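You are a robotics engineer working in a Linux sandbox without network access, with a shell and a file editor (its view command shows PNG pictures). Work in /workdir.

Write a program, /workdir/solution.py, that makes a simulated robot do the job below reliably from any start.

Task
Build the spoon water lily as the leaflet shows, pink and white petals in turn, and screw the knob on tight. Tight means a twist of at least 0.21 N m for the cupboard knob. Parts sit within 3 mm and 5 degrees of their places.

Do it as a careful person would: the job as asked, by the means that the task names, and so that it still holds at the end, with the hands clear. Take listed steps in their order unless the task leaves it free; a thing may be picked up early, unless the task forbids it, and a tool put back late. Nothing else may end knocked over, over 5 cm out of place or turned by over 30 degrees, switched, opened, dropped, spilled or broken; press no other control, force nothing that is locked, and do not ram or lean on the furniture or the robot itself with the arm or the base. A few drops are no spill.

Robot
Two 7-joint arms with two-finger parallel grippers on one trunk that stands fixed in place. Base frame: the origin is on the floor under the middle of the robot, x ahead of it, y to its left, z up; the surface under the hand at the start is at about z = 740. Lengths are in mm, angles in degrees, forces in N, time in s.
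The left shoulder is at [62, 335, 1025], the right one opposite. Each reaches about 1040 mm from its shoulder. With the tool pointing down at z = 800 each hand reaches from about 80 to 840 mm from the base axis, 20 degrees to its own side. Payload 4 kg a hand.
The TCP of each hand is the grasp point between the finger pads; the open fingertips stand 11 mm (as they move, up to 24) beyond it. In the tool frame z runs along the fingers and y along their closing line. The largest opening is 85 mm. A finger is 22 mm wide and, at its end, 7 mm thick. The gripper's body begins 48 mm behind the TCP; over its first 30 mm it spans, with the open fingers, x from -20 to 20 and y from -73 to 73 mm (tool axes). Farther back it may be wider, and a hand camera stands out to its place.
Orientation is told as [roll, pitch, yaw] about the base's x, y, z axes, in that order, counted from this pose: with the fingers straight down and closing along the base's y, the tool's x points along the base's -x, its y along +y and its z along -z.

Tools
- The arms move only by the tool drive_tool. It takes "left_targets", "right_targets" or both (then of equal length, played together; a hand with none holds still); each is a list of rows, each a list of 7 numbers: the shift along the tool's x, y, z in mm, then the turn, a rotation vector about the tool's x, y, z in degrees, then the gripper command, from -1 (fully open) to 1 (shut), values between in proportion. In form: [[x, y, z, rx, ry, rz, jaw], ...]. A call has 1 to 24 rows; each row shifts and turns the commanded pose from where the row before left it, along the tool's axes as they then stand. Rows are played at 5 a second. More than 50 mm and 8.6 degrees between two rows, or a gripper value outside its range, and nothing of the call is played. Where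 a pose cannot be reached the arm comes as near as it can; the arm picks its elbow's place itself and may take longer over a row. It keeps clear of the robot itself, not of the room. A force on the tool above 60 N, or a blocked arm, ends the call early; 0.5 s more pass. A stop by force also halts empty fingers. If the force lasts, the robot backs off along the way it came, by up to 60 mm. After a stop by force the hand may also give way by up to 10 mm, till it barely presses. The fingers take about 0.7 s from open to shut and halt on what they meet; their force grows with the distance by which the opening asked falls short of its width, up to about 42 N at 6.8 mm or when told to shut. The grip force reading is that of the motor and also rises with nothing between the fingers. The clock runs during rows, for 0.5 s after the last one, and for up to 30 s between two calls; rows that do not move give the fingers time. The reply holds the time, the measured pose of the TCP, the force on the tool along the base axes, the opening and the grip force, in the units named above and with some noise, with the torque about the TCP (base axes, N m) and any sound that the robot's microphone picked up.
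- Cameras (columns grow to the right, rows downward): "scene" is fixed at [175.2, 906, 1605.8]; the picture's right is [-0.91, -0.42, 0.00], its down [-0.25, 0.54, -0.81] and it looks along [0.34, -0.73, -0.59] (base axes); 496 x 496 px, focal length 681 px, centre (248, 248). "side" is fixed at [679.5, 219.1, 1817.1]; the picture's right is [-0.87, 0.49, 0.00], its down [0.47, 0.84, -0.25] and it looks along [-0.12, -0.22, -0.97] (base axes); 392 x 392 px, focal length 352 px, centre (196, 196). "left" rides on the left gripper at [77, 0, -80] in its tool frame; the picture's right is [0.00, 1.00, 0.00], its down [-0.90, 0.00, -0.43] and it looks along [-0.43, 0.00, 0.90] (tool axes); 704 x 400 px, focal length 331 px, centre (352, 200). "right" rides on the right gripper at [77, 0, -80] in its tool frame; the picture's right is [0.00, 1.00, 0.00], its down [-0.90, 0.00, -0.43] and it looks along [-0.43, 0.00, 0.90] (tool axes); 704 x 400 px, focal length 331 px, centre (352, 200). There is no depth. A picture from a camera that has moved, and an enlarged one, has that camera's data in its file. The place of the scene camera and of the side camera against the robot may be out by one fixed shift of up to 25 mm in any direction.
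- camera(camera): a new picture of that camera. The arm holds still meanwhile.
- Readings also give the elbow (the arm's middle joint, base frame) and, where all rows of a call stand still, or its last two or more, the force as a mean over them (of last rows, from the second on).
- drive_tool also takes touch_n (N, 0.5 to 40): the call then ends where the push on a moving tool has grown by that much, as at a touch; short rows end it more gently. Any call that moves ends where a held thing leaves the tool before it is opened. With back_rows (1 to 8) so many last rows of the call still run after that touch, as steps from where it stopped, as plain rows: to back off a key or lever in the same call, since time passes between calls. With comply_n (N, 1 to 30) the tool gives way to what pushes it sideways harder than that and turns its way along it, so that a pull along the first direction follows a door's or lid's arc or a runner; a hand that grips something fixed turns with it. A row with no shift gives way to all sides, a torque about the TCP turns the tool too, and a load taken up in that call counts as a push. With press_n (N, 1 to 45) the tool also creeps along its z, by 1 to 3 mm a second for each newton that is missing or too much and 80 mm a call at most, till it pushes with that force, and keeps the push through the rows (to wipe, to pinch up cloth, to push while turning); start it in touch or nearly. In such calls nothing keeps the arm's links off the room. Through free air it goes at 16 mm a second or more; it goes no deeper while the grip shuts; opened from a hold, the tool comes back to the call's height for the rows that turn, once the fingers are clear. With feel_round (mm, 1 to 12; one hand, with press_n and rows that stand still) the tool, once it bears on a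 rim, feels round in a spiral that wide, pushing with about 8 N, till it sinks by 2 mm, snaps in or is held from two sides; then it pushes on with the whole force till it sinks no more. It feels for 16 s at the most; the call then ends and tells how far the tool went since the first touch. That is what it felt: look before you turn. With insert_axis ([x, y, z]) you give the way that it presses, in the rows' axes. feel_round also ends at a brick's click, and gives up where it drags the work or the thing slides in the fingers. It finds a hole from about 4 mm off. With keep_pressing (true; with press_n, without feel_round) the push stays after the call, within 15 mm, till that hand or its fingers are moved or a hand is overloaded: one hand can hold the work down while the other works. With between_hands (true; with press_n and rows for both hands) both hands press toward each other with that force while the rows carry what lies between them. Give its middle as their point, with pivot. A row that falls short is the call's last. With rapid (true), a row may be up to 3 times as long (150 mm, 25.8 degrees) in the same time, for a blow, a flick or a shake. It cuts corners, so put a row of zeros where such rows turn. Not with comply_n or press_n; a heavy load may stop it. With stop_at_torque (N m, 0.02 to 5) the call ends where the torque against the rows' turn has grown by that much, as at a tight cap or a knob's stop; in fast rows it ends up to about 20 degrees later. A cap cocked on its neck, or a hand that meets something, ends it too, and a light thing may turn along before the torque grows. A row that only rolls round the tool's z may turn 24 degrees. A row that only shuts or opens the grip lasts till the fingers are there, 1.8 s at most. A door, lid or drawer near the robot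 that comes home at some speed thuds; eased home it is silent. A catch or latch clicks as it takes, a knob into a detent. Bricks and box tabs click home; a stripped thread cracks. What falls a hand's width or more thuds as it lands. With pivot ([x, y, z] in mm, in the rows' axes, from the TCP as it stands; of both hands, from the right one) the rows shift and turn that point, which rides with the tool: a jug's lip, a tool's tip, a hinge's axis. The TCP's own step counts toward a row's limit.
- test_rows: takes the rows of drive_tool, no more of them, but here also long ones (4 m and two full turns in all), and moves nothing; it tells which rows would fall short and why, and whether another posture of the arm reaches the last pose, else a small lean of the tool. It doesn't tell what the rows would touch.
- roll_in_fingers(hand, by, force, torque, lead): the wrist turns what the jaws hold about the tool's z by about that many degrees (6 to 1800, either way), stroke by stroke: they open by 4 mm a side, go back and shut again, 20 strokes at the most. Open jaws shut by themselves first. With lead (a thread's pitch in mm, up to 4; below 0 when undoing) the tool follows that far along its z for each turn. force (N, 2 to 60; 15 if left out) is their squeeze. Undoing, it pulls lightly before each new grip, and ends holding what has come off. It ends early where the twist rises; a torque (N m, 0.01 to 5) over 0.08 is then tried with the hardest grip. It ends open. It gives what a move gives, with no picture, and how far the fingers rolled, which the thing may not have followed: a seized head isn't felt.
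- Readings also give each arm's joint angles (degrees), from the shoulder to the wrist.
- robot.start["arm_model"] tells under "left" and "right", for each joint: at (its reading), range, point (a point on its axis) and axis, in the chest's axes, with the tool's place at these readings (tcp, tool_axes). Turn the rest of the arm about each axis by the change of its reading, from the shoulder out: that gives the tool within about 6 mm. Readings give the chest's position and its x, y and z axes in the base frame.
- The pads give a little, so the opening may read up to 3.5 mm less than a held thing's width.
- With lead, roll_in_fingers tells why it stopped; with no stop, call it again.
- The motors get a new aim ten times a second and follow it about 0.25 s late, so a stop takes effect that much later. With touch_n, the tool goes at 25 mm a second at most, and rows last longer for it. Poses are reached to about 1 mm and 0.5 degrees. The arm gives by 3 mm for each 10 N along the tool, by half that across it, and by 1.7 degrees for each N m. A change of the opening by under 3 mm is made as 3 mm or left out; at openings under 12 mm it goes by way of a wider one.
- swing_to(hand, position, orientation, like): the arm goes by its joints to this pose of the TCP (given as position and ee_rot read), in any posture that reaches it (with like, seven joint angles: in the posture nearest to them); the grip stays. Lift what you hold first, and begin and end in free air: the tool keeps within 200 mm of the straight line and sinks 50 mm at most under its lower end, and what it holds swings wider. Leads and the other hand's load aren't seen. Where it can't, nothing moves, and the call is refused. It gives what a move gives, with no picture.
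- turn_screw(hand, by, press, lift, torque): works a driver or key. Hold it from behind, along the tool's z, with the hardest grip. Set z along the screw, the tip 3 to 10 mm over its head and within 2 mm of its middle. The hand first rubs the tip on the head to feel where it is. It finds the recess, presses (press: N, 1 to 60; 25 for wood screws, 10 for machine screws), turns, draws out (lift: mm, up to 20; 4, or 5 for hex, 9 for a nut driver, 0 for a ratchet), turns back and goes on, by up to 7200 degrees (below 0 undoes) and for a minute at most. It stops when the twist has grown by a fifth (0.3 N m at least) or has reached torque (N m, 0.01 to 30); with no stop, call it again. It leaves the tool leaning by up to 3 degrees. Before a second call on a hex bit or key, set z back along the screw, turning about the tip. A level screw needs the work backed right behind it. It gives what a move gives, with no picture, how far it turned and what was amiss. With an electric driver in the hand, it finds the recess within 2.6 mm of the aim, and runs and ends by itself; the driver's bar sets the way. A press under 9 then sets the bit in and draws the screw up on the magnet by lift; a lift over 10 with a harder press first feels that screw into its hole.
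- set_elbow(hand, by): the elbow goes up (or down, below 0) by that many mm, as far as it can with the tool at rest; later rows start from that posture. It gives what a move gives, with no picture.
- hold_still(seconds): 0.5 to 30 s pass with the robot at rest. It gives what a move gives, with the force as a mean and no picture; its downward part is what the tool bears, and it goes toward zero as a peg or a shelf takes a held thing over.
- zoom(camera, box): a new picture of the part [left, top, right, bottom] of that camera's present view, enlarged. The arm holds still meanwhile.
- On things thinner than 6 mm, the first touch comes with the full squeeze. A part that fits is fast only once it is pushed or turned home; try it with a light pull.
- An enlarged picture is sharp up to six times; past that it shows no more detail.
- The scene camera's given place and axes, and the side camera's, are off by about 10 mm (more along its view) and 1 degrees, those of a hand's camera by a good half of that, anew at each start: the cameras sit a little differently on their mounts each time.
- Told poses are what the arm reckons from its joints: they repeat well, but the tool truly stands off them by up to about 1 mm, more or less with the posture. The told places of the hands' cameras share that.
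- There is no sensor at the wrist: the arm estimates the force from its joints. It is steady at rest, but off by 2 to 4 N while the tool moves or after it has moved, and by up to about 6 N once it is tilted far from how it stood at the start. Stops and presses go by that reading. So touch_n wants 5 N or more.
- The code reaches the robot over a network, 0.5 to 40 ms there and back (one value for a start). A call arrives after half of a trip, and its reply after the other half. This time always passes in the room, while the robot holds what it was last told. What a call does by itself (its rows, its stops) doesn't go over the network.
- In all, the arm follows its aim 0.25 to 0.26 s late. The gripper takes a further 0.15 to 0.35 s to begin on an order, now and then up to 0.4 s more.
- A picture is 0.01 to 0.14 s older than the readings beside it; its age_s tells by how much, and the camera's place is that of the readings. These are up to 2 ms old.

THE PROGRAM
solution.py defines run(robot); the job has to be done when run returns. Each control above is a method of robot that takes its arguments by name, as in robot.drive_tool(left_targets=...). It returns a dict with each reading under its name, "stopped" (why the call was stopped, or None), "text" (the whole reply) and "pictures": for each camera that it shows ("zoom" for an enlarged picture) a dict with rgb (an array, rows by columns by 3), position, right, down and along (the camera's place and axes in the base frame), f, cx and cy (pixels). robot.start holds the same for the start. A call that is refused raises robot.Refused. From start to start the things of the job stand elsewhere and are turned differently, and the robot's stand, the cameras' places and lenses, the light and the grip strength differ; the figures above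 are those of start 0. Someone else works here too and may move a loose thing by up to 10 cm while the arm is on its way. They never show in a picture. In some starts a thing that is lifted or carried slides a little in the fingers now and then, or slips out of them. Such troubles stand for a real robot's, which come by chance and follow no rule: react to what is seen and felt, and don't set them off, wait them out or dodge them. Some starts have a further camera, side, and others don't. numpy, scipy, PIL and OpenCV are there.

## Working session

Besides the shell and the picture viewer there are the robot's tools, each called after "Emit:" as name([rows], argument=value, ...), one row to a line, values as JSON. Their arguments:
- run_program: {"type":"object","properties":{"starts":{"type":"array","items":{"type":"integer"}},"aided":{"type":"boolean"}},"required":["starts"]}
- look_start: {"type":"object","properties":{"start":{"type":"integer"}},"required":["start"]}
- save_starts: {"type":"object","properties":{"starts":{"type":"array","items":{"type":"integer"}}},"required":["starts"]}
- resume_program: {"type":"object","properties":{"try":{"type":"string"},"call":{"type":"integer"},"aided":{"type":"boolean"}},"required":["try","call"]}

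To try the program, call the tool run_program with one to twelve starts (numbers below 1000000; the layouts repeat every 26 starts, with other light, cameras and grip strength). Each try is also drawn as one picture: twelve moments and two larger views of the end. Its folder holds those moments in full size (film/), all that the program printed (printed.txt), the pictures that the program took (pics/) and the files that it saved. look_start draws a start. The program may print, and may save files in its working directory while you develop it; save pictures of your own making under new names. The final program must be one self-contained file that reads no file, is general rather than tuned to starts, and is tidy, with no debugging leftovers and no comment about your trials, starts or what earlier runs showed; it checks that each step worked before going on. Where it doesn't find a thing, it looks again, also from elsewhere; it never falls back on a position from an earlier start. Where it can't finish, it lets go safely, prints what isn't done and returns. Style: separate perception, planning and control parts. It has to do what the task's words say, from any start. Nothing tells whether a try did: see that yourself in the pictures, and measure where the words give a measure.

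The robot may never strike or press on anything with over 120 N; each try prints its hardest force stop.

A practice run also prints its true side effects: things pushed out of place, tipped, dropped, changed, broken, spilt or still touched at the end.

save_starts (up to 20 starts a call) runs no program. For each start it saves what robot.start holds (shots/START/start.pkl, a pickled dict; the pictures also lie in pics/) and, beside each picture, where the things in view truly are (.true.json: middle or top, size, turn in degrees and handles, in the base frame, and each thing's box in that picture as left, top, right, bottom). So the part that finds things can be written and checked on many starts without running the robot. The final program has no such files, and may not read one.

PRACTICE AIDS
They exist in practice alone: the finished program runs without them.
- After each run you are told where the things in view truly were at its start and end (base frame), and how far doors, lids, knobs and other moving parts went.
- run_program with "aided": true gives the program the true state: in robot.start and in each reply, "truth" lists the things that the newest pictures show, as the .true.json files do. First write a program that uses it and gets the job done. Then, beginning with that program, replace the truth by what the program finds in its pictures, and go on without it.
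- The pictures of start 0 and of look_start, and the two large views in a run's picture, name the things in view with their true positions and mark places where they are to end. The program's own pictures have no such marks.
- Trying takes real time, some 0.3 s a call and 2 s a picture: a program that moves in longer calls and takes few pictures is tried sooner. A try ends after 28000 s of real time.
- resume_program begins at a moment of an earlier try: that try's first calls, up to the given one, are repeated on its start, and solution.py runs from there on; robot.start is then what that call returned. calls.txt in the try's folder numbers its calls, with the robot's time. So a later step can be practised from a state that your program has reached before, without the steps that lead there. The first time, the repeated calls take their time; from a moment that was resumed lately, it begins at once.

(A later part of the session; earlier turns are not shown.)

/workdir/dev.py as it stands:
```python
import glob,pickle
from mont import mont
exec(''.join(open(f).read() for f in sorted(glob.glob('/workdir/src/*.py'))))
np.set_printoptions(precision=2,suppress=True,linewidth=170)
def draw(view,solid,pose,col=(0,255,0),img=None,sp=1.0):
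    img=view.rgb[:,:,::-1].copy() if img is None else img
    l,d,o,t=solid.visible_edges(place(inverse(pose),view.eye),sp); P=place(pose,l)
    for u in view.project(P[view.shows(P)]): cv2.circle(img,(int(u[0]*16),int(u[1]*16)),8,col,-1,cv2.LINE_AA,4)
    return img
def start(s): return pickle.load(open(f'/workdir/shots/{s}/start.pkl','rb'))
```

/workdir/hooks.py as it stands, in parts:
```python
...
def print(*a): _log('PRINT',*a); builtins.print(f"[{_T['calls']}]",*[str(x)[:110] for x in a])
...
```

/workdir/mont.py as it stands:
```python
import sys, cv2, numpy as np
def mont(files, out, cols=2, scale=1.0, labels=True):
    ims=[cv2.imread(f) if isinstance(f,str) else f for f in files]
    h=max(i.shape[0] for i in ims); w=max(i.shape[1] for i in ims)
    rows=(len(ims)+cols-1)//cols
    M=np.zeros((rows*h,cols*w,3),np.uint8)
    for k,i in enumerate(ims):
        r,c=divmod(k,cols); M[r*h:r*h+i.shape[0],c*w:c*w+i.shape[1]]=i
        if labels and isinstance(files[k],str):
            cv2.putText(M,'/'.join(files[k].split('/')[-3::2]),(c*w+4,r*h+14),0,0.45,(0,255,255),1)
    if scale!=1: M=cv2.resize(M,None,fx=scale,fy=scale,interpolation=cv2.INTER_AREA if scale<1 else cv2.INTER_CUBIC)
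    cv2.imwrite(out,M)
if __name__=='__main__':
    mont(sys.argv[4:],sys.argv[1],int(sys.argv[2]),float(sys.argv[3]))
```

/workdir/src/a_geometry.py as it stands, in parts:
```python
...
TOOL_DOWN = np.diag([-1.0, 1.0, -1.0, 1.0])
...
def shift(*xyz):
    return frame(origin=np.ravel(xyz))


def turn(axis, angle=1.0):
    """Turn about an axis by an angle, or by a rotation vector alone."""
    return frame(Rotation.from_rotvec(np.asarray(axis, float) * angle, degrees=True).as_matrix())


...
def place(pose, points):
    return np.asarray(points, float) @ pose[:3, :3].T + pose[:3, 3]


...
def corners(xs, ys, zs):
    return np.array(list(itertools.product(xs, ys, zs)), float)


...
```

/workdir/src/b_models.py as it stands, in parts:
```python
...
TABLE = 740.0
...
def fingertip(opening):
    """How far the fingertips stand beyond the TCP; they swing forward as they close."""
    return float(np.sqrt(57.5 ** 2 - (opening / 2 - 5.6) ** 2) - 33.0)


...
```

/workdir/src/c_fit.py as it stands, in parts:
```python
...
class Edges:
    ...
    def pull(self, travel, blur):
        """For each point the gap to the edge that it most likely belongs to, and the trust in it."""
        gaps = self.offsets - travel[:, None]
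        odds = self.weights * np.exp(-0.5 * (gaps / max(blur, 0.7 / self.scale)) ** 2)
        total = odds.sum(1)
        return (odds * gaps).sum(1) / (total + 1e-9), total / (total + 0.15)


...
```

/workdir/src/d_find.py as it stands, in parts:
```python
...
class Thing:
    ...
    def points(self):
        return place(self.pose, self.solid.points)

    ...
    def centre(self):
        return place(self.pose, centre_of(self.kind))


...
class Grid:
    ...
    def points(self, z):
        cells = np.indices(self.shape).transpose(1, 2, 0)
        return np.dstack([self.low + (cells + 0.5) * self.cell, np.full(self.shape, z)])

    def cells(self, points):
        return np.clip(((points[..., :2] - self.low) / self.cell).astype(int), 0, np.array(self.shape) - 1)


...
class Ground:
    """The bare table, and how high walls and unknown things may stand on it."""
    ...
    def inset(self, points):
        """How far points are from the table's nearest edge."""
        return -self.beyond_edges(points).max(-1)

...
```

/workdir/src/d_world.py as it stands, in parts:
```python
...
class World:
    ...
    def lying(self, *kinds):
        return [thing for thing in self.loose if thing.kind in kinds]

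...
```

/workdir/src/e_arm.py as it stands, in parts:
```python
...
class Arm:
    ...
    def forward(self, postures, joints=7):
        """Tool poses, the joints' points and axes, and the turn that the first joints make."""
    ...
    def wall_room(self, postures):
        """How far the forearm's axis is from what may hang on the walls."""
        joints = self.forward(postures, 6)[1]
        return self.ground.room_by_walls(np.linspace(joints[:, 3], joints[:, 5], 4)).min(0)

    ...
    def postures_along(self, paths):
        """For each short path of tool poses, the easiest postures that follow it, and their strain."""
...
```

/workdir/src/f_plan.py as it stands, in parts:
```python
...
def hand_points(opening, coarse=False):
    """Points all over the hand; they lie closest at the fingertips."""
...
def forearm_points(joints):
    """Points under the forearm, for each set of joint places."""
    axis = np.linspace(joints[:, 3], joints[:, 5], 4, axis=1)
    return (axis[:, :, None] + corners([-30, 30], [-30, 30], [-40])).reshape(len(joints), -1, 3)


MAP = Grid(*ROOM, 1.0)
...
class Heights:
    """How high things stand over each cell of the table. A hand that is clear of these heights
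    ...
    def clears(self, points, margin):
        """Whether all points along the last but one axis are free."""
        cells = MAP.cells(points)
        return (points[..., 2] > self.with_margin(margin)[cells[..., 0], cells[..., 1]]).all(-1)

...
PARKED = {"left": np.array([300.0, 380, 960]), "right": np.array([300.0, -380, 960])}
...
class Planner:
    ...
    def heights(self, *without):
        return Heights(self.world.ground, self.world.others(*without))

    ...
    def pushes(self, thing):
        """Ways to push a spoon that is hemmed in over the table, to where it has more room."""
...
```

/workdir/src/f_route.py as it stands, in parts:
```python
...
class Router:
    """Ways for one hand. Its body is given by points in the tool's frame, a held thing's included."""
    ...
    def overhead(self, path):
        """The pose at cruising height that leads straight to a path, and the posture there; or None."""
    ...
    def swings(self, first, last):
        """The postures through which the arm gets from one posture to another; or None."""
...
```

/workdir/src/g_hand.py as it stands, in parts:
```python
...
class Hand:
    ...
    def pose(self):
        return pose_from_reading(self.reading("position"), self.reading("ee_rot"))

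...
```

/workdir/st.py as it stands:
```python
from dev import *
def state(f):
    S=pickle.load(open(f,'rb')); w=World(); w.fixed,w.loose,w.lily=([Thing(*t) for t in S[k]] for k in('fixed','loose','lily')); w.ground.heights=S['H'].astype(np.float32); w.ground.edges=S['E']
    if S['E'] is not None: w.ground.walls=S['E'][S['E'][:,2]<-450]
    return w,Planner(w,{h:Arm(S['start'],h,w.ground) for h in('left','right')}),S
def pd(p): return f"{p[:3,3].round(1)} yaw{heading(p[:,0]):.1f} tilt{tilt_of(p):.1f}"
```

```bash
cd /workdir && head -5 runs/043_start75/log.txt | cut -c1-250; python lg.py -b runs/043_start67 | head -12 | cut -c1-220; python lg.py -b runs/043_start57 | head -24 | cut -c1-220
```

```text
[0 0s] PRINT Trying again: the hand can't be parked.
[0 0s]    at left [128. -39.  85.  94.  39.  90. 136.] [ 451.  304. 1051.] open 85.2
[1 3s] PRINT Trying again: the hand can't be parked.
[1 3s]    at left [128. -39.  85.  94.  39.  90. 136.] [ 451.  304. 1051.] open 85.2
[2 5s] PRINT Trying again: the hand can't be parked.
== runs/043_start67
     119 179s survey missing [] cpu49
119 l tin (536,-223) t0 p28 l33 sN c0.1 ch.52[0.4,0.4,0.7|0.6,0.2,-0.1] ch.48[0.7,-0.0,-0.1|-0.9,-0.3,0.2] in[-0.5,-0.4,-1.9] ok.57[-1.0,-0.6,-1.5|0.4]
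160 r large (837,-414) t0 p-20 l20 sN c0.8
     160 269s PRINT Trying again: the hand can't be parked.
161 r large (837,-414) t0 p-20 l20 sN c0.8
     161 271s PRINT Trying again: the hand can't be parked.
162 r large (837,-414) t0 p-20 l20 sN c0.8
     162 273s PRINT Trying again: the hand can't be parked.
163 r large (837,-414) t0 p-20 l20 sN c0.8
     163 275s PRINT Trying again: the hand can't be parked.
164 r large (837,-414) t0 p-20 l20 sN c0.8
== runs/043_start57
     117 165s survey missing [] cpu45
117 l tin (582,-220) t0 p21 l33 sN c0.1 in[-1.2,-0.9,-1.8] ok.57[-0.7,-1.0,-1.4|0.3]
303 l teaspoon (728,33) t30 p-47 l18 DRAG w0 sN c6.5
     321 472s drag pull [ 20.68 103.96 0. ] 
579 l white (482,114) t22 p5 l27 s4 c0.6
     587 828s LOSE white spoon [482.4 114.5 740.2] yaw-82.6 tilt22.3 opening 17.9 close_in!.29
     587 828s PRINT Trying again: the white spoon is no longer where it was.
     604 841s review +white spoon [536. 51.8 760.9] yaw-96.6 tilt165.6 s0.83
604 l white (536,51) t166 p-135 l59 CLEAR w10 sN c4.1 cl.80[-0.6,-0.2,-2.9|-1.6,-1.3,-0.9]
795 l pink (422,309) t24 p-5 l19 s7 c1.5
891 l white (794,310) t22 p-30 l8 RELAY w10 s6 c1.9 ch.82[-0.9,-0.6,1.8|0.3,1.9,1.0]
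982 r small (714,-449) t0 p-0 l10 sN c0.3 ch.84[0.3,-0.2,-0.1|0.2,0.2,-9.3] in[-0.4,0.4,-1.6] ok.83[-0.4,0.2,-1.1|0.4]
1064 r teaspoon (327,-130) t28 p-0 l28 s0 c0.6 ch.78[-0.9,-0.3,-0.1|-2.9,1.3,-0.3] in[0.2,0.1,-1.5] ok.79[0.8,-0.2,-0.5|1.3]
1240 r teaspoon (802,-281) t5 p5 l6 RELAY w28 s3 c4.8
1335 r disc (865,-317) t0 p-20 l20 sN c0.8 ch.80[-0.5,0.0,-1.3|0.2,3.9,0.3] ch.70[-2.4,0.3,-5.2|0.7,4.2,0.3] in[-0.4,-0.4,-4.4] confirm!.65
     1407 1914s PRINT Trying again: the disc does not sit in its place.
1408 l disc (674,0) t7 p-10 l17 CLEAR w52 sN c0.3 ch.70[-0.9,1.0,2.4|1.7,6.3,-0.1]
     1426 1937s PRINT Trying again: there is no place to put the disc down.
     1427 1939s PRINT Trying again: there is no place to put the disc down.
     1428 1941s PRINT Trying again: there is no place to put the disc down.
     1429 1944s PRINT Trying again: there is no place to put the disc down.
     1430 1946s PRINT Trying again: there is no place to put the disc down.
     1431 1948s PRINT Trying again: there is no place to put the disc down.
```

```bash
cd /workdir && sed -n '/1335 /,/1427 /p' runs/043_start57/log.txt | cut -c1-230; ls runs/043_start57/fit_13[3-9]* runs/043_start57/fit_14*; grep -A1 "at left" runs/043_start67/log.txt | head -2 | cut -c1-200
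```

```text
[1335 1840s]    confirm d=[-1.4  -0.3   0.19] r=[ 0.2  1.7 -0.2] score 0.79 n63 
[1335 1840s] TAKE right disc [ 865.9 -317.3  740. ] yaw-0.7 tilt0.0 pitch-20 roll0 w52 lean20 direct slot None cost 0.8
[1350 1864s]    close_in d=[-0.58 -0.19 -0.99] r=[ 0.   0.1 -1.4] score 0.77 n296 
[1360 1875s]    check_hold d=[-0.46  0.03 -1.29] r=[0.2 3.9 0.3] score 0.80 n124 
[1360 1875s]    take width 50.4  
[1365 1882s]    measure_base d=[-1.72 -0.05  0.21] r=[-0.   0.   1.6] score 0.72 n29 
[1367 1883s]    check_hold d=[-2.36  0.32 -5.21] r=[0.7 4.2 0.3] score 0.70 n126 
[1371 1886s]    check_hold d=[-0.43  0.07 -0.99] r=[-0.2  0.9 -0.2] score 0.70 n112 
[1378 1895s]    insert slot None lean 29 d=[-0.41 -0.4  -4.36] r=[0.  0.4 0.2] F=[-1.2  0.1  1.6]  
[1381 1899s]    let_go [673.5  -0.3 827. ] yaw0.2 tilt0.4  
[1407 1914s]    confirm FAIL score 0.65 n230 [674.6   0.3 828.6] yaw-0.8 tilt7.3
[1407 1914s] PRINT Trying again: the disc does not sit in its place.
[1407 1914s]    at right [ 16.  32.  -1.  85. -25.  43.  -5.] [621. -60. 970.] open 85.1
[1408 1916s] TAKE left disc [674.6   0.3 828.6] yaw-0.8 tilt7.3 pitch-10 roll-0 w52 lean17 CLEAR slot None cost 0.3
[1420 1930s]    close_in d=[ 1.64 -0.53 -0.88] r=[ 0.1  0.2 -0.7] score 0.69 n218 
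[1426 1937s]    check_hold d=[-0.93  1.04  2.42] r=[ 1.7  6.3 -0.1] score 0.70 n112 
[1426 1937s]    take width 50.4  
[1426 1937s] PRINT Trying again: there is no place to put the disc down.
[1426 1937s]    at left [ 30.  49.  -3.  62.  12.  53. 144.] [672.   0. 890.] open 50.4
[1427 1939s] PRINT Trying again: there is no place to put the disc down.
runs/043_start57/fit_1335_confirm.jpg
runs/043_start57/fit_1350_close_in.jpg
runs/043_start57/fit_1360_check_hold.jpg
runs/043_start57/fit_1365_measure_base.jpg
runs/043_start57/fit_1367_check_hold.jpg
runs/043_start57/fit_1371_check_hold.jpg
runs/043_start57/fit_1407_confirm_FAIL.jpg
runs/043_start57/fit_1420_close_in.jpg
runs/043_start57/fit_1426_check_hold.jpg
[160 269s]    at left [  8.  46.  -2.  90. -21.  67.  57.] [444. 157. 821.] open 14.0
[161 271s] TAKE right large hub [ 837.6 -414.2  740.2] yaw-0.6 tilt0.0 pitch-20 roll0 w30 lean20 direct slot None cost 0.8
```

```bash
cd /workdir && cat > w1.py <<'EOF'
from st import *
import glob
for d in ('runs/043_start75','runs/043_start67'):
    f=sorted(glob.glob(d+'/state_*.pkl'))[-1]
    w,P,S=state(f); arm=P.arms['left']
    tools=[shift(PARKED['left'])@turn(Z,yaw)@TOOL_DOWN for yaw in (90,180,0,45,135,-90)]
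    po,st=arm.postures_along(np.array(tools)[:,None]); print(po[:,0].round(),st)
    R=Router(arm,hand_points(85,True),P.heights())
    print([P.heights().clears(place(t,R.body),Heights.ROOMY) for t in tools], [R.overhead([t]) is not None for t in tools], arm.low,arm.high, arm.shoulder)
EOF
python w1.py
```

```text
[[ -64.   -1.  -50.  125.   -1.   56.  105.]
 [ -64.   -1.  -50.  125.   -1.   56.   15.]
 [ -64.   -1.  -50.  125.   -1.   56. -165.]
 [ -64.   -1.  -50.  125.   -1.   56.  150.]
 [ -64.   -1.  -50.  125.   -1.   56.   60.]
 [ -64.   -1.  -50.  125.   -1.   56.  -75.]] [3.9  3.91 4.32 3.88 3.92 3.87]
[np.True_, np.True_, np.True_, np.True_, np.True_, np.True_] [True, True, True, True, True, True] [-167.  -30. -167.   20. -167.   12. -170.] [167. 118. 167. 140. 167. 113. 170.] [  60.02  335.34 1024.8 ]
[[ -12.   -2.    0.  126.    0.   56.  102.]
 [ -12.   -2.    0.  126.   -0.   56.   12.]
 [ -12.   -2.    0.  126.   -0.   56. -168.]
 [ -12.   -2.    0.  126.   -0.   56.  147.]
 [ -12.   -2.    0.  126.   -0.   56.   57.]
 [ -12.   -2.    0.  126.   -0.   56.  -78.]] [0.01 0.01 0.76 0.01 0.01 0.01]
[np.True_, np.True_, np.True_, np.True_, np.True_, np.True_] [True, True, True, True, True, True] [-167.  -30. -167.   20. -167.   12. -170.] [167. 118. 167. 140. 167. 113. 170.] [  59.99  335.45 1024.8 ]
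```

```bash
cd /workdir && grep "at left" runs/043_start67/log.txt | sed -n '2,3p' | cut -c1-200; cat > w1.py <<'EOF'
from st import *
import glob
for d,first in (('runs/043_start75',[128,-39,85,94,39,90,136]),('runs/043_start67',[8,46,-2,90,-21,67,57])):
    f=sorted(glob.glob(d+'/state_*.pkl'))[-1]
    w,P,S=state(f); arm=P.arms['left']; first=np.array(first,float)
    if S['E'] is None: w.ground.walls=Ground().walls
    R=Router(arm,hand_points(85 if '75' in d else 14,True),P.heights())
    T=arm.forward(first[None]); print('tool',T[0][0][:3,3],'elbow',T[1][0,3],'wall room',arm.wall_room(first[None]))
    print('overhead',R.overhead([T[0][0]]))
    t=shift(PARKED['left'])@turn(Z,90)@TOOL_DOWN; top=R.overhead([t]); print(top[1].round())
    between=np.linspace(first,top[1],12); tools,j,_,_=arm.forward(between)
    for b,tl,jj,wr in zip(between,tools,j,arm.wall_room(between)):
        B=place(tl,R.body); print(tl[:3,3].round(),jj[3].round(),round(wr),B[:,2].min().round(),[bool(R.heights.clears(np.vstack([B,forearm_points(jj[None])[0]]),m)) for m in(Heights.WIDE,Heights.ROOMY,Heights.NONE)])
    print(R.swings(first,top[1]))
EOF
python w1.py
```

```text
[161 271s]    at left [  8.  46.  -2.  90. -21.  67.  57.] [444. 157. 821.] open 14.0
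[162 273s]    at left [  8.  46.  -2.  90. -21.  67.  57.] [444. 157. 821.] open 14.0
tool [ 450.49  304.68 1050.41] elbow [ 228.8   527.87 1355.74] wall room [22.87]
overhead (array([[  -1.  ,    0.01,    0.  ,  450.49],
       [   0.01,    1.  ,    0.  ,  304.68],
       [  -0.  ,    0.  ,   -1.  , 1050.41],
       [   0.  ,    0.  ,    0.  ,    1.  ]]), array([-19.78,  14.07, -30.  ,  91.58,   7.34,  76.14, 169.19]))
[-64.  -1. -50. 125.  -1.  56. 105.]
[ 450.  305. 1050.] [ 229.  528. 1356.] 23 1039.0 [False, False, False]
[ 431.  333. 1091.] [ 153.  551. 1371.] 0 1075.0 [False, False, False]
[ 407.  351. 1123.] [  80.  548. 1384.] 0 1104.0 [False, False, False]
[ 383.  360. 1143.] [  18.  524. 1396.] 0 1122.0 [False, False, False]
[ 364.  362. 1149.] [ -27.  483. 1407.] 0 1127.0 [False, False, False]
[ 351.  361. 1140.] [ -53.  435. 1416.] 0 1119.0 [True, True, True]
[ 344.  360. 1120.] [ -59.  387. 1424.] 33 1100.0 [True, True, True]
[ 338.  363. 1090.] [ -48.  346. 1431.] 74 1072.0 [True, True, True]
[ 332.  369. 1056.] [ -26.  318. 1437.] 102 1039.0 [True, True, True]
[ 323.  375. 1020.] [   2.  305. 1441.] 103 1005.0 [True, True, True]
[312. 379. 987.] [  28.  306. 1444.] 91 974.0 [True, True, True]
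[300. 380. 960.] [  47.  320. 1445.] 79 949.0 [True, True, True]
None
tool [450.38 155.57 822.38] elbow [ 360.32  293.36 1317.21] wall room [322.21]
overhead (array([[  0.58,  -0.71,  -0.4 , 450.38],
       [ -0.81,  -0.5 ,  -0.29, 155.57],
       [  0.  ,   0.49,  -0.87, 903.25],
       [  0.  ,   0.  ,   0.  ,   1.  ]]), array([  9.21,  38.78,   0.  ,  86.26, -21.05,  77.6 ,  53.94]))
[-12.  -2.   0. 126.   0.  56. 102.]
[450. 156. 822.] [ 360.  293. 1317.] 322 794.0 [False, True, True]
[446. 180. 842.] [ 338.  305. 1339.] 300 813.0 [True, True, True]
[440. 205. 860.] [ 314.  316. 1360.] 279 831.0 [True, True, True]
[431. 229. 877.] [ 288.  325. 1378.] 261 848.0 [True, True, True]
[420. 252. 893.] [ 261.  333. 1395.] 244 864.0 [True, True, True]
[407. 274. 907.] [ 232.  339. 1409.] 228 879.0 [True, True, True]
[393. 295. 920.] [ 202.  343. 1421.] 213 892.0 [True, True, True]
[376. 315. 931.] [ 171.  345. 1430.] 201 904.0 [True, True, True]
[359. 333. 941.] [ 139.  345. 1438.] 189 914.0 [True, True, True]
[340. 350. 949.] [ 107.  343. 1443.] 180 923.0 [False, True, True]
[321. 366. 955.] [  75.  338. 1445.] 173 930.0 [False, True, True]
[300. 380. 960.] [  44.  332. 1445.] 167 936.0 [False, False, False]
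None
```

```bash
cd /workdir && cat > hm.py <<'EOF'
from st import *
import glob
ims=[]
for d in sys.argv[1:]:
    f=d if d.endswith('.pkl') else sorted(glob.glob(d+'/state_*.pkl'))[-1]
    w,P,S=state(f); H=P.heights().top
    im=cv2.applyColorMap(np.clip(np.sqrt(H/250)*255,0,255).astype(np.uint8),cv2.COLORMAP_TURBO)
    im[w.ground.inset(MAP.points(0))<0]//=2
    im=cv2.resize(im[::-1,::-1][:, 200:1700].copy(),None,fx=.5,fy=.5,interpolation=cv2.INTER_AREA)
    cv2.putText(im,f[5:],(4,14),0,.5,(255,255,255),1); ims.append(im)
while len(ims)%2: ims.append(ims[0]*0)
cv2.imwrite('v/hm.jpg',np.vstack([np.hstack(ims[i:i+2]) for i in range(0,len(ims),2)]))
EOF
python hm.py runs/043_start67 runs/043_start57 runs/043_start60 runs/043_start69 runs/043_start65 runs/043_start61
```

```text
Traceback (most recent call last):
  File "/workdir/hm.py", line 4, in <module>
    for d in sys.argv[1:]:
             ^^^
NameError: name 'sys' is not defined. Did you forget to import 'sys'?
```

View /workdir/v/hm.jpg

```text
The path /workdir/v/hm.jpg does not exist. Please provide a valid path.
```

```bash
cd /workdir && sed -i 's/^import glob/import glob,sys/' hm.py && python hm.py runs/043_start67 runs/043_start57 runs/043_start60 runs/043_start69 runs/043_start65 runs/043_start61
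```

```text
(no output)
```

View /workdir/v/hm.jpg

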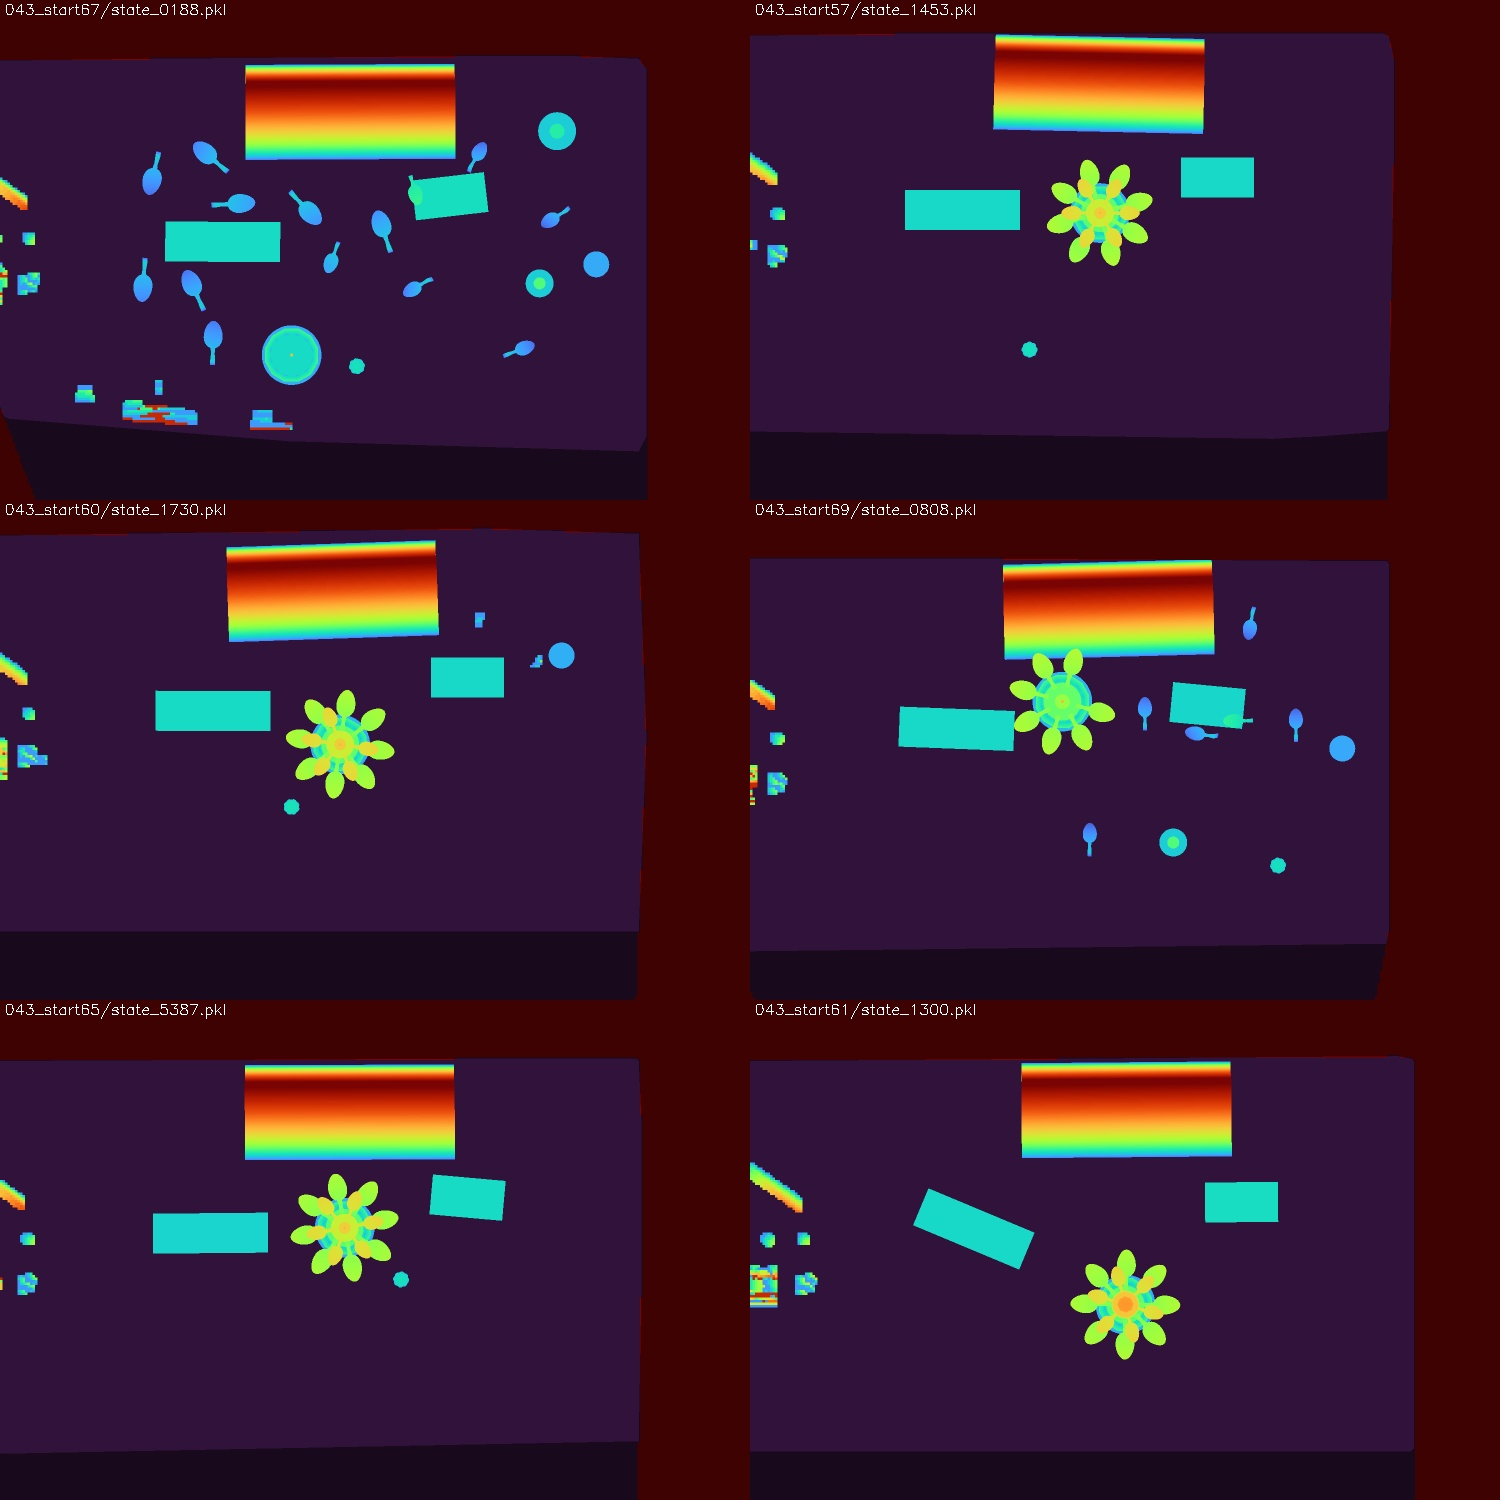

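```bash
cd /workdir && ls runs/043_start67/pics | grep -v json | sed -n '1,200p' | grep -E "_(left|right)\.png" | tr '\n' ' '; echo; grep -E "LOSE|review|TAKE" runs/043_start69/log.txt | sed -n '/590 /,$p' | head -4 | cut -c1-200; grep -E "LOSE|review|TAKE" runs/043_start65/log.txt | tail -4 | cut -c1-200;  python lg.py -b runs/043_start60 | cut -c1-180 | head -60
```

```text
000_left.png 000_right.png 011_right.png 051_right.png 058_right.png 066_right.png 085_left.png 123_left.png 131_left.png 138_left.png 148_left.png 
[590 851s]    LOSE pink spoon [695.5 274.2 740.5] yaw-83.3 tilt22.9 opening 16.0
[608 869s]    review +pink spoon [693.6 273.9 740.2] yaw-84.0 tilt22.0 s0.84
[608 869s]    LOSE pink spoon [693.6 273.9 740.2] yaw-84.0 tilt22.0 opening 85.1
[624 888s]    review +pink spoon [693.5 273.8 740.2] yaw-84.1 tilt22.1 s0.84
[4494 4597s]    LOSE disc [ 859.5 -204.6  740. ] yaw-0.9 tilt0.0 opening 85.2
[4791 4839s]    LOSE disc [ 859.3 -204.3  740.4] yaw-0.0 tilt0.0 opening 85.2
[5087 5077s]    LOSE disc [ 859.7 -204.6  740.1] yaw-0.6 tilt0.0 opening 85.2
[5384 5321s]    LOSE disc [ 858.9 -204.4  740.8] yaw-0.7 tilt0.0 opening 85.2
== runs/043_start60
  cal tilt0.9 False d=[0. 0. 0.] r=[0. 0. 0.] miss (4, (0.12)) 
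     139 203s survey missing [] cpu55
139 l tin (585,-238) t0 p11 l33 sN c0.1
     147 250s LOSE tin [ 585.6 -238.9 740. ] yaw4.6 tilt0.0 opening 12.2 close_in!.09
     147 250s PRINT Trying again: the tin is no longer where it was.
     167 271s review -teaspoon [411.1 47.5 746.3] yaw-52.7 tilt10.9; +teaspoon [405.8 57.1 740.2] yaw-53.6 tilt28.3 s0.82; +tin [ 634. -260.9 740.2] yaw5.1 tilt0.0 s0.71
167 r tin (634,-260) t0 p-21 l33 sN c0.1 in[0.1,1.4,-1.7] ok.54[0.9,1.0,-0.8|0.4]
257 r teaspoon (678,-9) t30 p-50 l22 CLEAR w8 sN c3.2
     272 426s PRINT Trying again: there is less room round the teaspoon than it seemed.
273 l teaspoon (679,-9) t29 p-34 l35 CLEAR w8 sN c4.6
     288 459s PRINT Trying again: there is less room round the teaspoon than it seemed.
289 l teaspoon (679,-10) t29 p-35 l11 CLEAR w28 sN c4.0
     406 call swing_to {} stopped: stopped (right hand): the held thing left the tool {'heard': 'thud, thud'} [549.8, -174.7, 954.7] [0.6, 0.3, -0.3] 0.0 [-0.05, 0.35, -0.1]
     406 622s PRINT Trying again: a swing was stopped: stopped (right hand): the held thing left the tool; the commanded pose is now the measured one.
696 l white (690,245) t4 p-15 l12 RELAY w38 s0 c3.0 cl.80[1.0,-1.8,2.8|-2.5,-0.1,-0.5] ch.78[-0.9,2.7,-1.5|-0.1,-0.8,-3.2]
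784 l pink (723,399) t22 p-22 l0 DRAG w0 sN c5.2
     803 1131s drag pull [ 0. 136. 0.] 
820 l pink (679,488) t24 p-10 l15 s7 c1.7
     834 call drive_tool {} stopped: stopped in row 3 (left hand): the held thing left the tool {'heard': 'thud'} [698.6, 475.8, 812.5] [-0.7, 0.2, -2.6] 0.0 [0.18, 0.14, -0.12]
     834 1169s PRINT Trying again: a move was stopped: stopped in row 3 (left hand): the held thing left the tool; the commanded pose is now the measured one.
902 l small (416,-165) t0 p-0 l0 sN c0.0
     920 call drive_tool {} stopped: stopped in row 4 (left hand): the held thing left the tool {} [415.9, -165.2, 927.6] [0.1, 0.0, -3.6] 0.0 [0.12, 0.06, -0.09]
     920 1276s PRINT Trying again: a move was stopped: stopped in row 4 (left hand): the held thing left the tool; the commanded pose is now the measured one.
     1182 call drive_tool {} stopped: stopped in row 4 (right hand): the held thing left the tool {} [706.0, -92.9, 887.7] [-0.3, -0.2, 0.8] 0.0 [0.3, 0.11, 0.04]
     1182 1621s PRINT Trying again: a move was stopped: stopped in row 4 (right hand): the held thing left the tool; the commanded pose is now the measured one.
1200 r teaspoon (635,-57) t29 p-19 l18 DRAG w0 sN c6.2
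     1214 1670s drag pull [-113.08 -75.56 0. ] 
1231 r teaspoon (631,-53) t29 p-19 l18 DRAG w0 sN c7.0
     1245 1717s drag pull [-125.65 -52.04 0. ] 
1262 r teaspoon (632,-48) t29 p-17 l18 DRAG w0 sN c7.8
     1277 1762s drag pull [103.96 20.68 0. ] 
1294 r teaspoon (639,-45) t28 p-7 l36 DRAG w0 sN c8.6
     1312 1813s drag pull [106. 0. 0.] 
     1331 1827s LOSE teaspoon [ 778.1 -312.7 740.3] yaw-15.5 tilt27.8 opening 84.7
     1331 1827s PRINT Trying again: the teaspoon can't be taken as it seems to lie.
1347 r teaspoon (778,-311) t28 p-45 l17 RELAY w28 s5 c4.1
     1439 1995s LOSE teaspoon [644.5 -43.6 741.4] yaw-28.2 tilt29.8 opening 13.9
     1439 1995s PRINT Trying again: the teaspoon can't be taken as it seems to lie.
     1457 2021s LOSE teaspoon [645.1 -43. 740.6] yaw-28.6 tilt28.1 opening 85.3
     1457 2021s PRINT Trying again: the teaspoon can't be taken as it seems to lie.
     1473 2048s LOSE teaspoon [645.1 -42.9 740.5] yaw-27.9 tilt28.6 opening 85.3
     1473 2048s PRINT Trying again: the teaspoon can't be taken as it seems to lie.
1490 r teaspoon (645,-43) t29 p-10 l36 DRAG w0 sN c9.0
     1508 2121s drag pull [ -52.04 -125.65 0. ] 
1526 r teaspoon (636,-70) t28 p-24 l18 DRAG w0 sN c7.6
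     1543 2180s drag pull [-125.65 -52.04 0. ] 
1560 r teaspoon (623,-65) t30 p-55 l52 DRAG w0 sN c8.3
     1576 2231s drag pull [-125.65 -52.04 0. ] 
1595 r teaspoon (623,-62) t29 p-22 l18 DRAG w0 sN c8.8
     1610 2284s drag pull [103.96 20.68 0. ] 
     1627 2296s LOSE teaspoon [638.9 -58.2 740.4] yaw-3.0 tilt27.5 opening 84.7
     1627 2296s PRINT Trying again: the teaspoon can't be taken as it seems to lie.
     1643 2321s LOSE teaspoon [639. -58.4 740.5] yaw-3.8 tilt27.0 opening 84.7
     1643 2321s PRINT Trying again: the teaspoon can't be taken as it seems to lie.
     1660 2345s LOSE teaspoon [639.1 -58.3 740.5] yaw-3.9 tilt26.8 opening 84.7
     1660 2345s PRINT Trying again: the teaspoon can't be taken as it seems to lie.
     1677 2369s LOSE teaspoon [639.2 -58.6 740.5] yaw-3.5 tilt27.0 opening 84.7
     1677 2369s PRINT Trying again: the teaspoon can't be taken as it seems to lie.
     1694 2395s LOSE teaspoon [639. -59.4 740.5] yaw-3.6 tilt27.8 opening 84.7
```

```bash
cd /workdir && sed -n '/^\[1182 /,/^\[1331 /p' runs/043_start60/log.txt | cut -c1-210 | head -30; ls runs/043_start60/pics | grep -E "^(119|12[0-4])" | grep png | tr '\n' ' '; ls runs/043_start60/fit_12*
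```

```text
[1182 1619s]    call drive_tool {} stopped: stopped in row 4 (right hand): the held thing left the tool {} [706.0, -92.9, 887.7] [-0.3, -0.2, 0.8] 0.0 [0.3, 0.11, 0.04]
[1182 1621s] PRINT Trying again: a move was stopped: stopped in row 4 (right hand): the held thing left the tool; the commanded pose is now the measured one.
[1182 1621s]    at right [ 19.  63.   1.  30.  -3.  87. -40.] [706. -93. 888.] open 0.0
[1200 1634s]    review +teaspoon [635.6 -57.7 740.7] yaw-29.8 tilt28.7 s0.83
[1200 1634s]    look_over [ 736. -103.  750.] []  
[1200 1634s] TAKE right teaspoon [635.6 -57.7 740.7] yaw-29.8 tilt28.7 pitch-19 roll-23 w0 lean18 DRAG slot None cost 6.2
[1208 1657s]    close_in d=[ 0.13 -0.3   0.03] r=[0. 0. 0.] score 0.75 n200 
[1214 1670s]    drag pull [-113.08  -75.56    0.  ]  
[1231 1682s]    review +teaspoon [631.9 -53.2 740.6] yaw-27.8 tilt29.3 s0.81
[1231 1682s]    look_over [ 565. -153.  749.] []  
[1231 1682s] TAKE right teaspoon [631.9 -53.2 740.6] yaw-27.8 tilt29.3 pitch-19 roll-7 w0 lean18 DRAG slot None cost 7.0
[1239 1704s]    close_in d=[ 0.33 -0.27  0.22] r=[0. 0. 0.] score 0.78 n196 
[1245 1717s]    drag pull [-125.65  -52.04    0.  ]  
[1262 1729s]    review +teaspoon [632.7 -48.5 740.6] yaw-32.7 tilt29.2 s0.82
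[1262 1729s]    look_over [ 545. -132.  748.] []  
[1262 1729s] TAKE right teaspoon [632.7 -48.5 740.6] yaw-32.7 tilt29.2 pitch-17 roll-5 w0 lean18 DRAG slot None cost 7.8
[1270 1750s]    close_in d=[ 0.62 -0.44  0.41] r=[0. 0. 0.] score 0.77 n133 
[1277 1762s]    drag pull [103.96  20.68   0.  ]  
[1294 1774s]    review +teaspoon [639.6 -45.8 740.6] yaw-29.0 tilt28.5 s0.84
[1294 1774s]    look_over [773. -58. 749.] []  
[1294 1774s] TAKE right teaspoon [639.6 -45.8 740.6] yaw-29.0 tilt28.5 pitch-7 roll-22 w0 lean36 DRAG slot None cost 8.6
[1302 1797s]    close_in d=[ 0.08 -0.04  0.05] r=[0. 0. 0.] score 0.81 n178 
[1312 1813s]    drag pull [106.   0.   0.]  
[1331 1827s]    review +teaspoon [644.5 -43.6 741.4] yaw-28.2 tilt29.8 s0.83
1190_zoom.png 1193_zoom.png 1202_zoom.png 1209_zoom.png 120_zoom.png 1211_zoom.png 1215_zoom.png 1217_zoom.png 1225_zoom.png 1230_right.png 1233_zoom.png 1236_zoom.png 1243_zoom.png 124_zoom.png runs/043_start60/fit_1208_close_in.jpg
runs/043_start60/fit_1239_close_in.jpg
runs/043_start60/fit_1270_close_in.jpg
```

```bash
cd /workdir && python mont.py v/m.jpg 3 0.7 runs/043_start60/fit_1208_close_in.jpg runs/043_start60/fit_1239_close_in.jpg runs/043_start60/fit_1270_close_in.jpg runs/043_start60/pics/1230_right.png runs/043_start57/fit_1407_confirm_FAIL.jpg runs/043_start57/fit_1371_check_hold.jpg runs/043_start57/fit_1426_check_hold.jpg runs/043_start67/pics/051_right.png runs/043_start67/pics/085_left.png; grep -nE "^ *12(0[6-9]|1[0-9]|2[0-9])\b" runs/043_start60/calls.txt | cut -c1-200 | head -24
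```

```text
1206:1206 1654.5 s hold_still
1207:1207 1654.5 s zoom
1208:1208 1657.3 s drive_tool
1209:1209 1658.4 s drive_tool
1210:1210 1660.2 s drive_tool
1211:1211 1665.5 s drive_tool
1212:1212 1668.0 s drive_tool
1213:1213 1668.7 s drive_tool
1214:1214 1670.0 s drive_tool
1215:1215 1671.4 s drive_tool
1216:1216 1673.1 s drive_tool
1217:1217 1675.0 s swing_to
1218:1218 1677.0 s swing_to
1219:1219 1678.0 s hold_still
1220:1220 1678.0 s camera
1221:1221 1678.0 s zoom
1222:1222 1678.0 s zoom
1223:1223 1678.0 s zoom
1224:1224 1678.0 s zoom
1225:1225 1681.0 s swing_to
1226:1226 1682.0 s hold_still
1227:1227 1682.0 s camera
1228:1228 1682.0 s zoom
1229:1229 1682.1 s zoom
```

View /workdir/v/m.jpg

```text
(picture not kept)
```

```bash
cd /workdir && grep -l DRAG runs/0[34]*/log.txt; for f in $(grep -l DRAG runs/03*/log.txt); do echo == $f; grep -A7 "DRAG" $f | grep -E "DRAG|drag|call|review|PRINT" | cut -c1-230 | head -14; done
```

```text
runs/033_start17/log.txt
runs/033_start21/log.txt
runs/033_start9/log.txt
runs/034_start31/log.txt
runs/034_start32/log.txt
runs/034_start34/log.txt
runs/034_start35/log.txt
runs/034_start37/log.txt
runs/034_start39/log.txt
runs/043_start57/log.txt
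runs/043_start60/log.txt
runs/043_start61/log.txt
runs/043_start63/log.txt
== runs/033_start17/log.txt
[565 811s] TAKE left pink spoon [693.2 274.7 740.2] yaw-83.2 tilt21.2 pitch-21 roll0 w0 lean0 DRAG slot None cost 4.6
[584 834s]    call drive_tool {'touch_n': 6} stopped: stopped in row 10 (left hand): touch {'stops so far': 2, 'stopped in row 10 (left hand)': "the force on the tool changed by as much as was asked; the commanded pose now lies on
[586 841s]    drag pull [38.89 38.89  0.  ]  
[603 854s]    review +pink spoon [730.5 311.5 740.2] yaw-84.0 tilt21.4 s0.84; ~teaspoon d=[-0.25  0.21  0.58] r=[ 3.   3.4 -1.2]
== runs/033_start21/log.txt
[364 538s] TAKE right teaspoon [ 700.3 -206.7  740.5] yaw50.1 tilt28.9 pitch-28 roll7 w0 lean0 DRAG slot None cost 5.7
[380 564s]    call drive_tool {'touch_n': 6} stopped: stopped in row 9 (right hand): touch {'stopped in row 9 (right hand)': "the force on the tool changed by as much as was asked; the commanded pose now lies on the row's line, as
[382 570s]    drag pull [ 0. 30.  0.]  
[398 582s]    review +teaspoon [ 697.3 -202.4  740.6] yaw39.1 tilt28.3 s0.82
== runs/033_start9/log.txt
[661 970s] TAKE left white spoon [651.3 134.8 740.5] yaw59.0 tilt22.8 pitch-22 roll6 w0 lean0 DRAG slot None cost 4.4
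[679 1001s]    call drive_tool {'touch_n': 6} stopped: stopped in row 10 (left hand): touch {'stopped in row 10 (left hand)': "the force on the tool changed by as much as was asked; the commanded pose now lies on the row's line, a
[681 1009s]    drag pull [ 21.05 -50.81   0.  ]  
[698 1023s]    review +white spoon [648.3 121.2 740.6] yaw55.8 tilt24.2 s0.83
== runs/034_start31/log.txt
[318 481s] TAKE left teaspoon [729.3  33.3 740.5] yaw-29.3 tilt28.7 pitch-41 roll-2 w0 lean15 DRAG slot None cost 5.5
[328 501s]    call drive_tool {'touch_n': 6} stopped: stopped in row 8 (left hand): touch {'stopped in row 8 (left hand)': "the force on the tool changed by as much as was asked; the commanded pose now lies on the row's line, as f
[330 509s]    drag pull [30.61 73.91  0.  ]  
[347 520s]    review +teaspoon [728.1  33.5 741.1] yaw-35.8 tilt30.7 s0.84
[434 634s] TAKE left teaspoon [728.9  33.1 740.5] yaw-26.2 tilt29.3 pitch-42 roll-2 w0 lean15 DRAG slot None cost 5.5
[448 655s]    call drive_tool {'touch_n': 6} stopped: stopped in row 9 (left hand): touch {'stopped in row 9 (left hand)': "the force on the tool changed by as much as was asked; the commanded pose now lies on the row's line, as f
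[450 663s]    drag pull [30.61 73.91  0.  ]  
[467 674s]    review +teaspoon [728.7  32.6 741.3] yaw-33.9 tilt30.6 s0.84
[512 738s] TAKE left teaspoon [729.5  30.7 740.7] yaw-24.7 tilt28.8 pitch-42 roll-3 w0 lean15 DRAG slot None cost 5.6
[522 755s]    call drive_tool {'touch_n': 6} stopped: stopped in row 9 (left hand): touch {'stopped in row 9 (left hand)': "the force on the tool changed by as much as was asked; the commanded pose now lies on the row's line, as f
[524 764s]    drag pull [30.61 73.91  0.  ]  
[541 775s]    review +teaspoon [728.9  31.3 740.5] yaw-28.9 tilt28.4 s0.83
[541 775s] TAKE left teaspoon [728.9  31.3 740.5] yaw-28.9 tilt28.4 pitch-42 roll-10 w0 lean15 DRAG slot None cost 5.5
[555 798s]    call drive_tool {'touch_n': 6} stopped: stopped in row 9 (left hand): touch {'stopped in row 9 (left hand)': "the force on the tool changed by as much as was asked; the commanded pose now lies on the row's line, as f
== runs/034_start32/log.txt
[883 1213s] TAKE right teaspoon [ 720.5 -110.7  760.2] yaw86.7 tilt166.5 pitch167 roll-0 w0 lean0 DRAG slot None cost 5.3
[901 1246s]    call drive_tool {'touch_n': 6} stopped: stopped in row 6 (right hand): touch {'hardest press of base, trunk or arm so far': '46 N', 'stopped in row 6 (right hand)': "the force on the tool changed by as much as was a
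[903 1251s]    drag pull [-11.48  27.72   0.  ]  
[920 1264s]    review +teaspoon [716.7 -96.8 760.3] yaw87.5 tilt166.6 s0.85
== runs/034_start34/log.txt
[654 928s] TAKE left pink spoon [724.9 400.  740.3] yaw-75.4 tilt21.9 pitch-35 roll-9 w0 lean15 DRAG slot None cost 5.2
[669 948s]    call drive_tool {'touch_n': 6} stopped: stopped in row 8 (left hand): touch {'stopped in row 8 (left hand)': "the force on the tool changed by as much as was asked; the commanded pose now lies on the row's line, as f
[671 955s]    drag pull [38.89 38.89  0.  ]  
[687 967s]    review +pink spoon [770.1 438.4 740.2] yaw-82.2 tilt21.9 s0.84
== runs/034_start35/log.txt
[640 918s] TAKE left white spoon [649.  134.3 743.2] yaw58.9 tilt24.3 pitch-23 roll6 w0 lean0 DRAG slot None cost 4.2
[656 945s]    call drive_tool {'touch_n': 6} stopped: stopped in row 9 (left hand): touch {'stopped in row 9 (left hand)': "the force on the tool changed by as much as was asked; the commanded pose now lies on the row's line, as f
[658 952s]    drag pull [ 21.05 -50.81   0.  ]  
[675 966s]    review +white spoon [648.4 120.7 740.5] yaw50.1 tilt23.2 s0.83
[675 966s] TAKE left white spoon [648.4 120.7 740.5] yaw50.1 tilt23.2 pitch-23 roll-5 w0 lean0 DRAG slot None cost 4.1
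[686 993s]    call drive_tool {'touch_n': 6} stopped: stopped in row 11 (left hand): touch {'stopped in row 11 (left hand)': "the force on the tool changed by as much as was asked; the commanded pose now lies on the row's line, as
[688 999s]    drag pull [ 27.72 -11.48   0.  ]  
[705 1014s]    review +white spoon [675.7 108.5 740.2] yaw52.9 tilt22.4 s0.83
== runs/034_start37/log.txt
[189 313s] TAKE left stand [746.2 124.5 742.2] yaw0.1 tilt0.0 pitch-9 roll-5 w6 lean10 DRAG slot None cost 0.3
[209 353s]    drag pull [-21.65  12.5    0.  ]  
[227 367s]    review +stand [727.1 133.9 741.1] yaw-1.6 tilt0.0 s0.84
[955 1340s] TAKE right teaspoon [ 691.8 -158.2  744.8] yaw-41.9 tilt2.2 pitch-2 roll1 w0 lean0 DRAG slot None cost 4.1
[972 1371s]    call drive_tool {'touch_n': 6} stopped: stopped in row 11 (right hand): touch {'stopped in row 11 (right hand)': "the force on the tool changed by as much as was asked; the commanded pose now lies on the row's line,
[974 1380s]    drag pull [-80.   0.   0.]  
[991 1392s]    review +teaspoon [ 705.  -129.8  741.4] yaw-100.9 tilt26.1 s0.68
[1496 1925s] TAKE left teaspoon [ 695.5 -135.1  742.4] yaw-61.6 tilt63.3 pitch-20 roll21 w0 lean45 DRAG slot None cost 6.2
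[1507 1962s]    call drive_tool {'touch_n': 6} stopped: stopped in row 12 (left hand): touch {'stopped in row 12 (left hand)': "the force on the tool changed by as much as was asked; the commanded pose now lies on the row's line, 
[1509 1969s]    drag pull [-55.   0.   0.]  
[1527 1986s]    review +teaspoon [ 703.3 -129.5  742.3] yaw-95.1 tilt29.1 s0.73
[1527 1986s] PRINT Trying again: the teaspoon can't be taken as it seems to lie.
[1621 2061s] TAKE left teaspoon [ 699.3 -133.8  742.2] yaw-64.4 tilt59.6 pitch-23 roll3 w0 lean58 DRAG slot None cost 7.7
[1636 2088s]    call drive_tool {'touch_n': 6} stopped: stopped in row 12 (left hand): touch {'stopped in row 12 (left hand)': "the force on the tool changed by as much as was asked; the commanded pose now lies on the row's line, 
== runs/034_start39/log.txt
[1018 1426s] TAKE right teaspoon [ 706.9 -317.6  743.8] yaw55.4 tilt4.0 pitch-2 roll-3 w0 lean0 DRAG slot None cost 4.5
[1033 1446s]    call drive_tool {'touch_n': 6} stopped: stopped in row 10 (right hand): touch {'stopped in row 10 (right hand)': "the force on the tool changed by as much as was asked; the commanded pose now lies on the row's line
[1035 1454s]    drag pull [-30.61 -73.91   0.  ]  
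[1051 1466s]    review +teaspoon [ 683.  -353.3  741.5] yaw59.1 tilt22.2 s0.81; ~short rack d=[-0.33 -5.06  0.27] r=[ 0.   0.  -1.5]
```

```bash
cd /workdir && grep -A8 "DRAG" runs/043_start6[13]/log.txt runs/043_start57/log.txt -h | grep -E "DRAG|drag|review" | cut -c1-170; cat > w2.py <<'EOF'
from st import *
ims=[]
for n in (1200,1231,1262,1294):
    w,P,S=state(f'runs/043_start60/state_{n}.pkl'); t=min(w.lying('teaspoon'),key=lambda t:np.linalg.norm(t.centre[:2]-[660,-60]))
    p=min(P.pushes(t),key=lambda p:p.cost); T=t.pose@p.grasp.tool
    tips=place(T,corners([-11,11],[-7,7],[fingertip(0)])); print(n,p.pull.round(),(tips[:,2]-TABLE).round(1),'bowl rim z',(t.points[-112:,2].min()-TABLE).round(1),(t.points[:,2].max()-TABLE).round(1))
    H=P.heights().top; c=MAP.cells(t.centre); W=H[c[0]-70:c[0]+70,c[1]-70:c[1]+70]
    im=cv2.resize(cv2.applyColorMap(np.clip(np.sqrt(W/100)*255,0,255).astype(np.uint8),cv2.COLORMAP_TURBO),None,fx=3,fy=3,interpolation=0)
    f=lambda Q:((Q[:,1::-1]-(MAP.low+c-70)[::-1])*3).round().astype(np.int32)
    for sh in(0,.25,.5): cv2.polylines(im,[f(tips[[0,1,3,2]]+sh*p.pull)],True,(255,255,255),1)
    for q,z in zip(f(tips),tips[:,2]-TABLE): cv2.putText(im,'%.0f'%z,tuple(map(int,q)),0,.4,(255,255,255),1)
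    ims.append(im)
cv2.imwrite('v/m.jpg',np.hstack(ims))
EOF
python w2.py
```

```text
[674 980s] TAKE left white spoon [649.7 134.7 741.4] yaw59.2 tilt23.2 pitch-22 roll6 w0 lean0 DRAG slot None cost 5.9
[693 1019s]    drag pull [ -20.68 -103.96    0.  ]  
[709 1030s]    review +white spoon [600.8  77.8 740.2] yaw15.9 tilt23.1 s0.82
[169 269s] TAKE left stand [746.9 125.4 740. ] yaw-0.5 tilt0.0 pitch-9 roll-5 w6 lean10 DRAG slot None cost 0.3
[187 312s]    drag pull [-21.65  12.5    0.  ]  
[205 327s]    review +stand [645.8 137.8 740. ] yaw0.6 tilt0.0 s0.84; ~white spoon d=[-1.19  1.07 -0.35] r=[ 1.9  3.5 -0.8]
[303 439s] TAKE left teaspoon [728.9  33.7 741.2] yaw-28.0 tilt30.3 pitch-47 roll11 w0 lean18 DRAG slot None cost 6.5
[321 472s]    drag pull [ 20.68 103.96   0.  ]  
[338 483s]    review +teaspoon [771.2  96.9 741.2] yaw-60.4 tilt29.2 s0.84
1200 [-113.  -76.    0.] [10.1  7.7  4.4  2. ] bowl rim z 1.0 19.3
1231 [-126.  -52.    0.] [9.9 8.3 3.7 2. ] bowl rim z 0.5 19.1
1262 [-126.  -52.    0.] [9.9 8.3 3.7 2. ] bowl rim z 0.9 19.3
1294 [-126.  -52.    0.] [ 6.9 14.6  2.   9.6] bowl rim z 1.3 19.3
```

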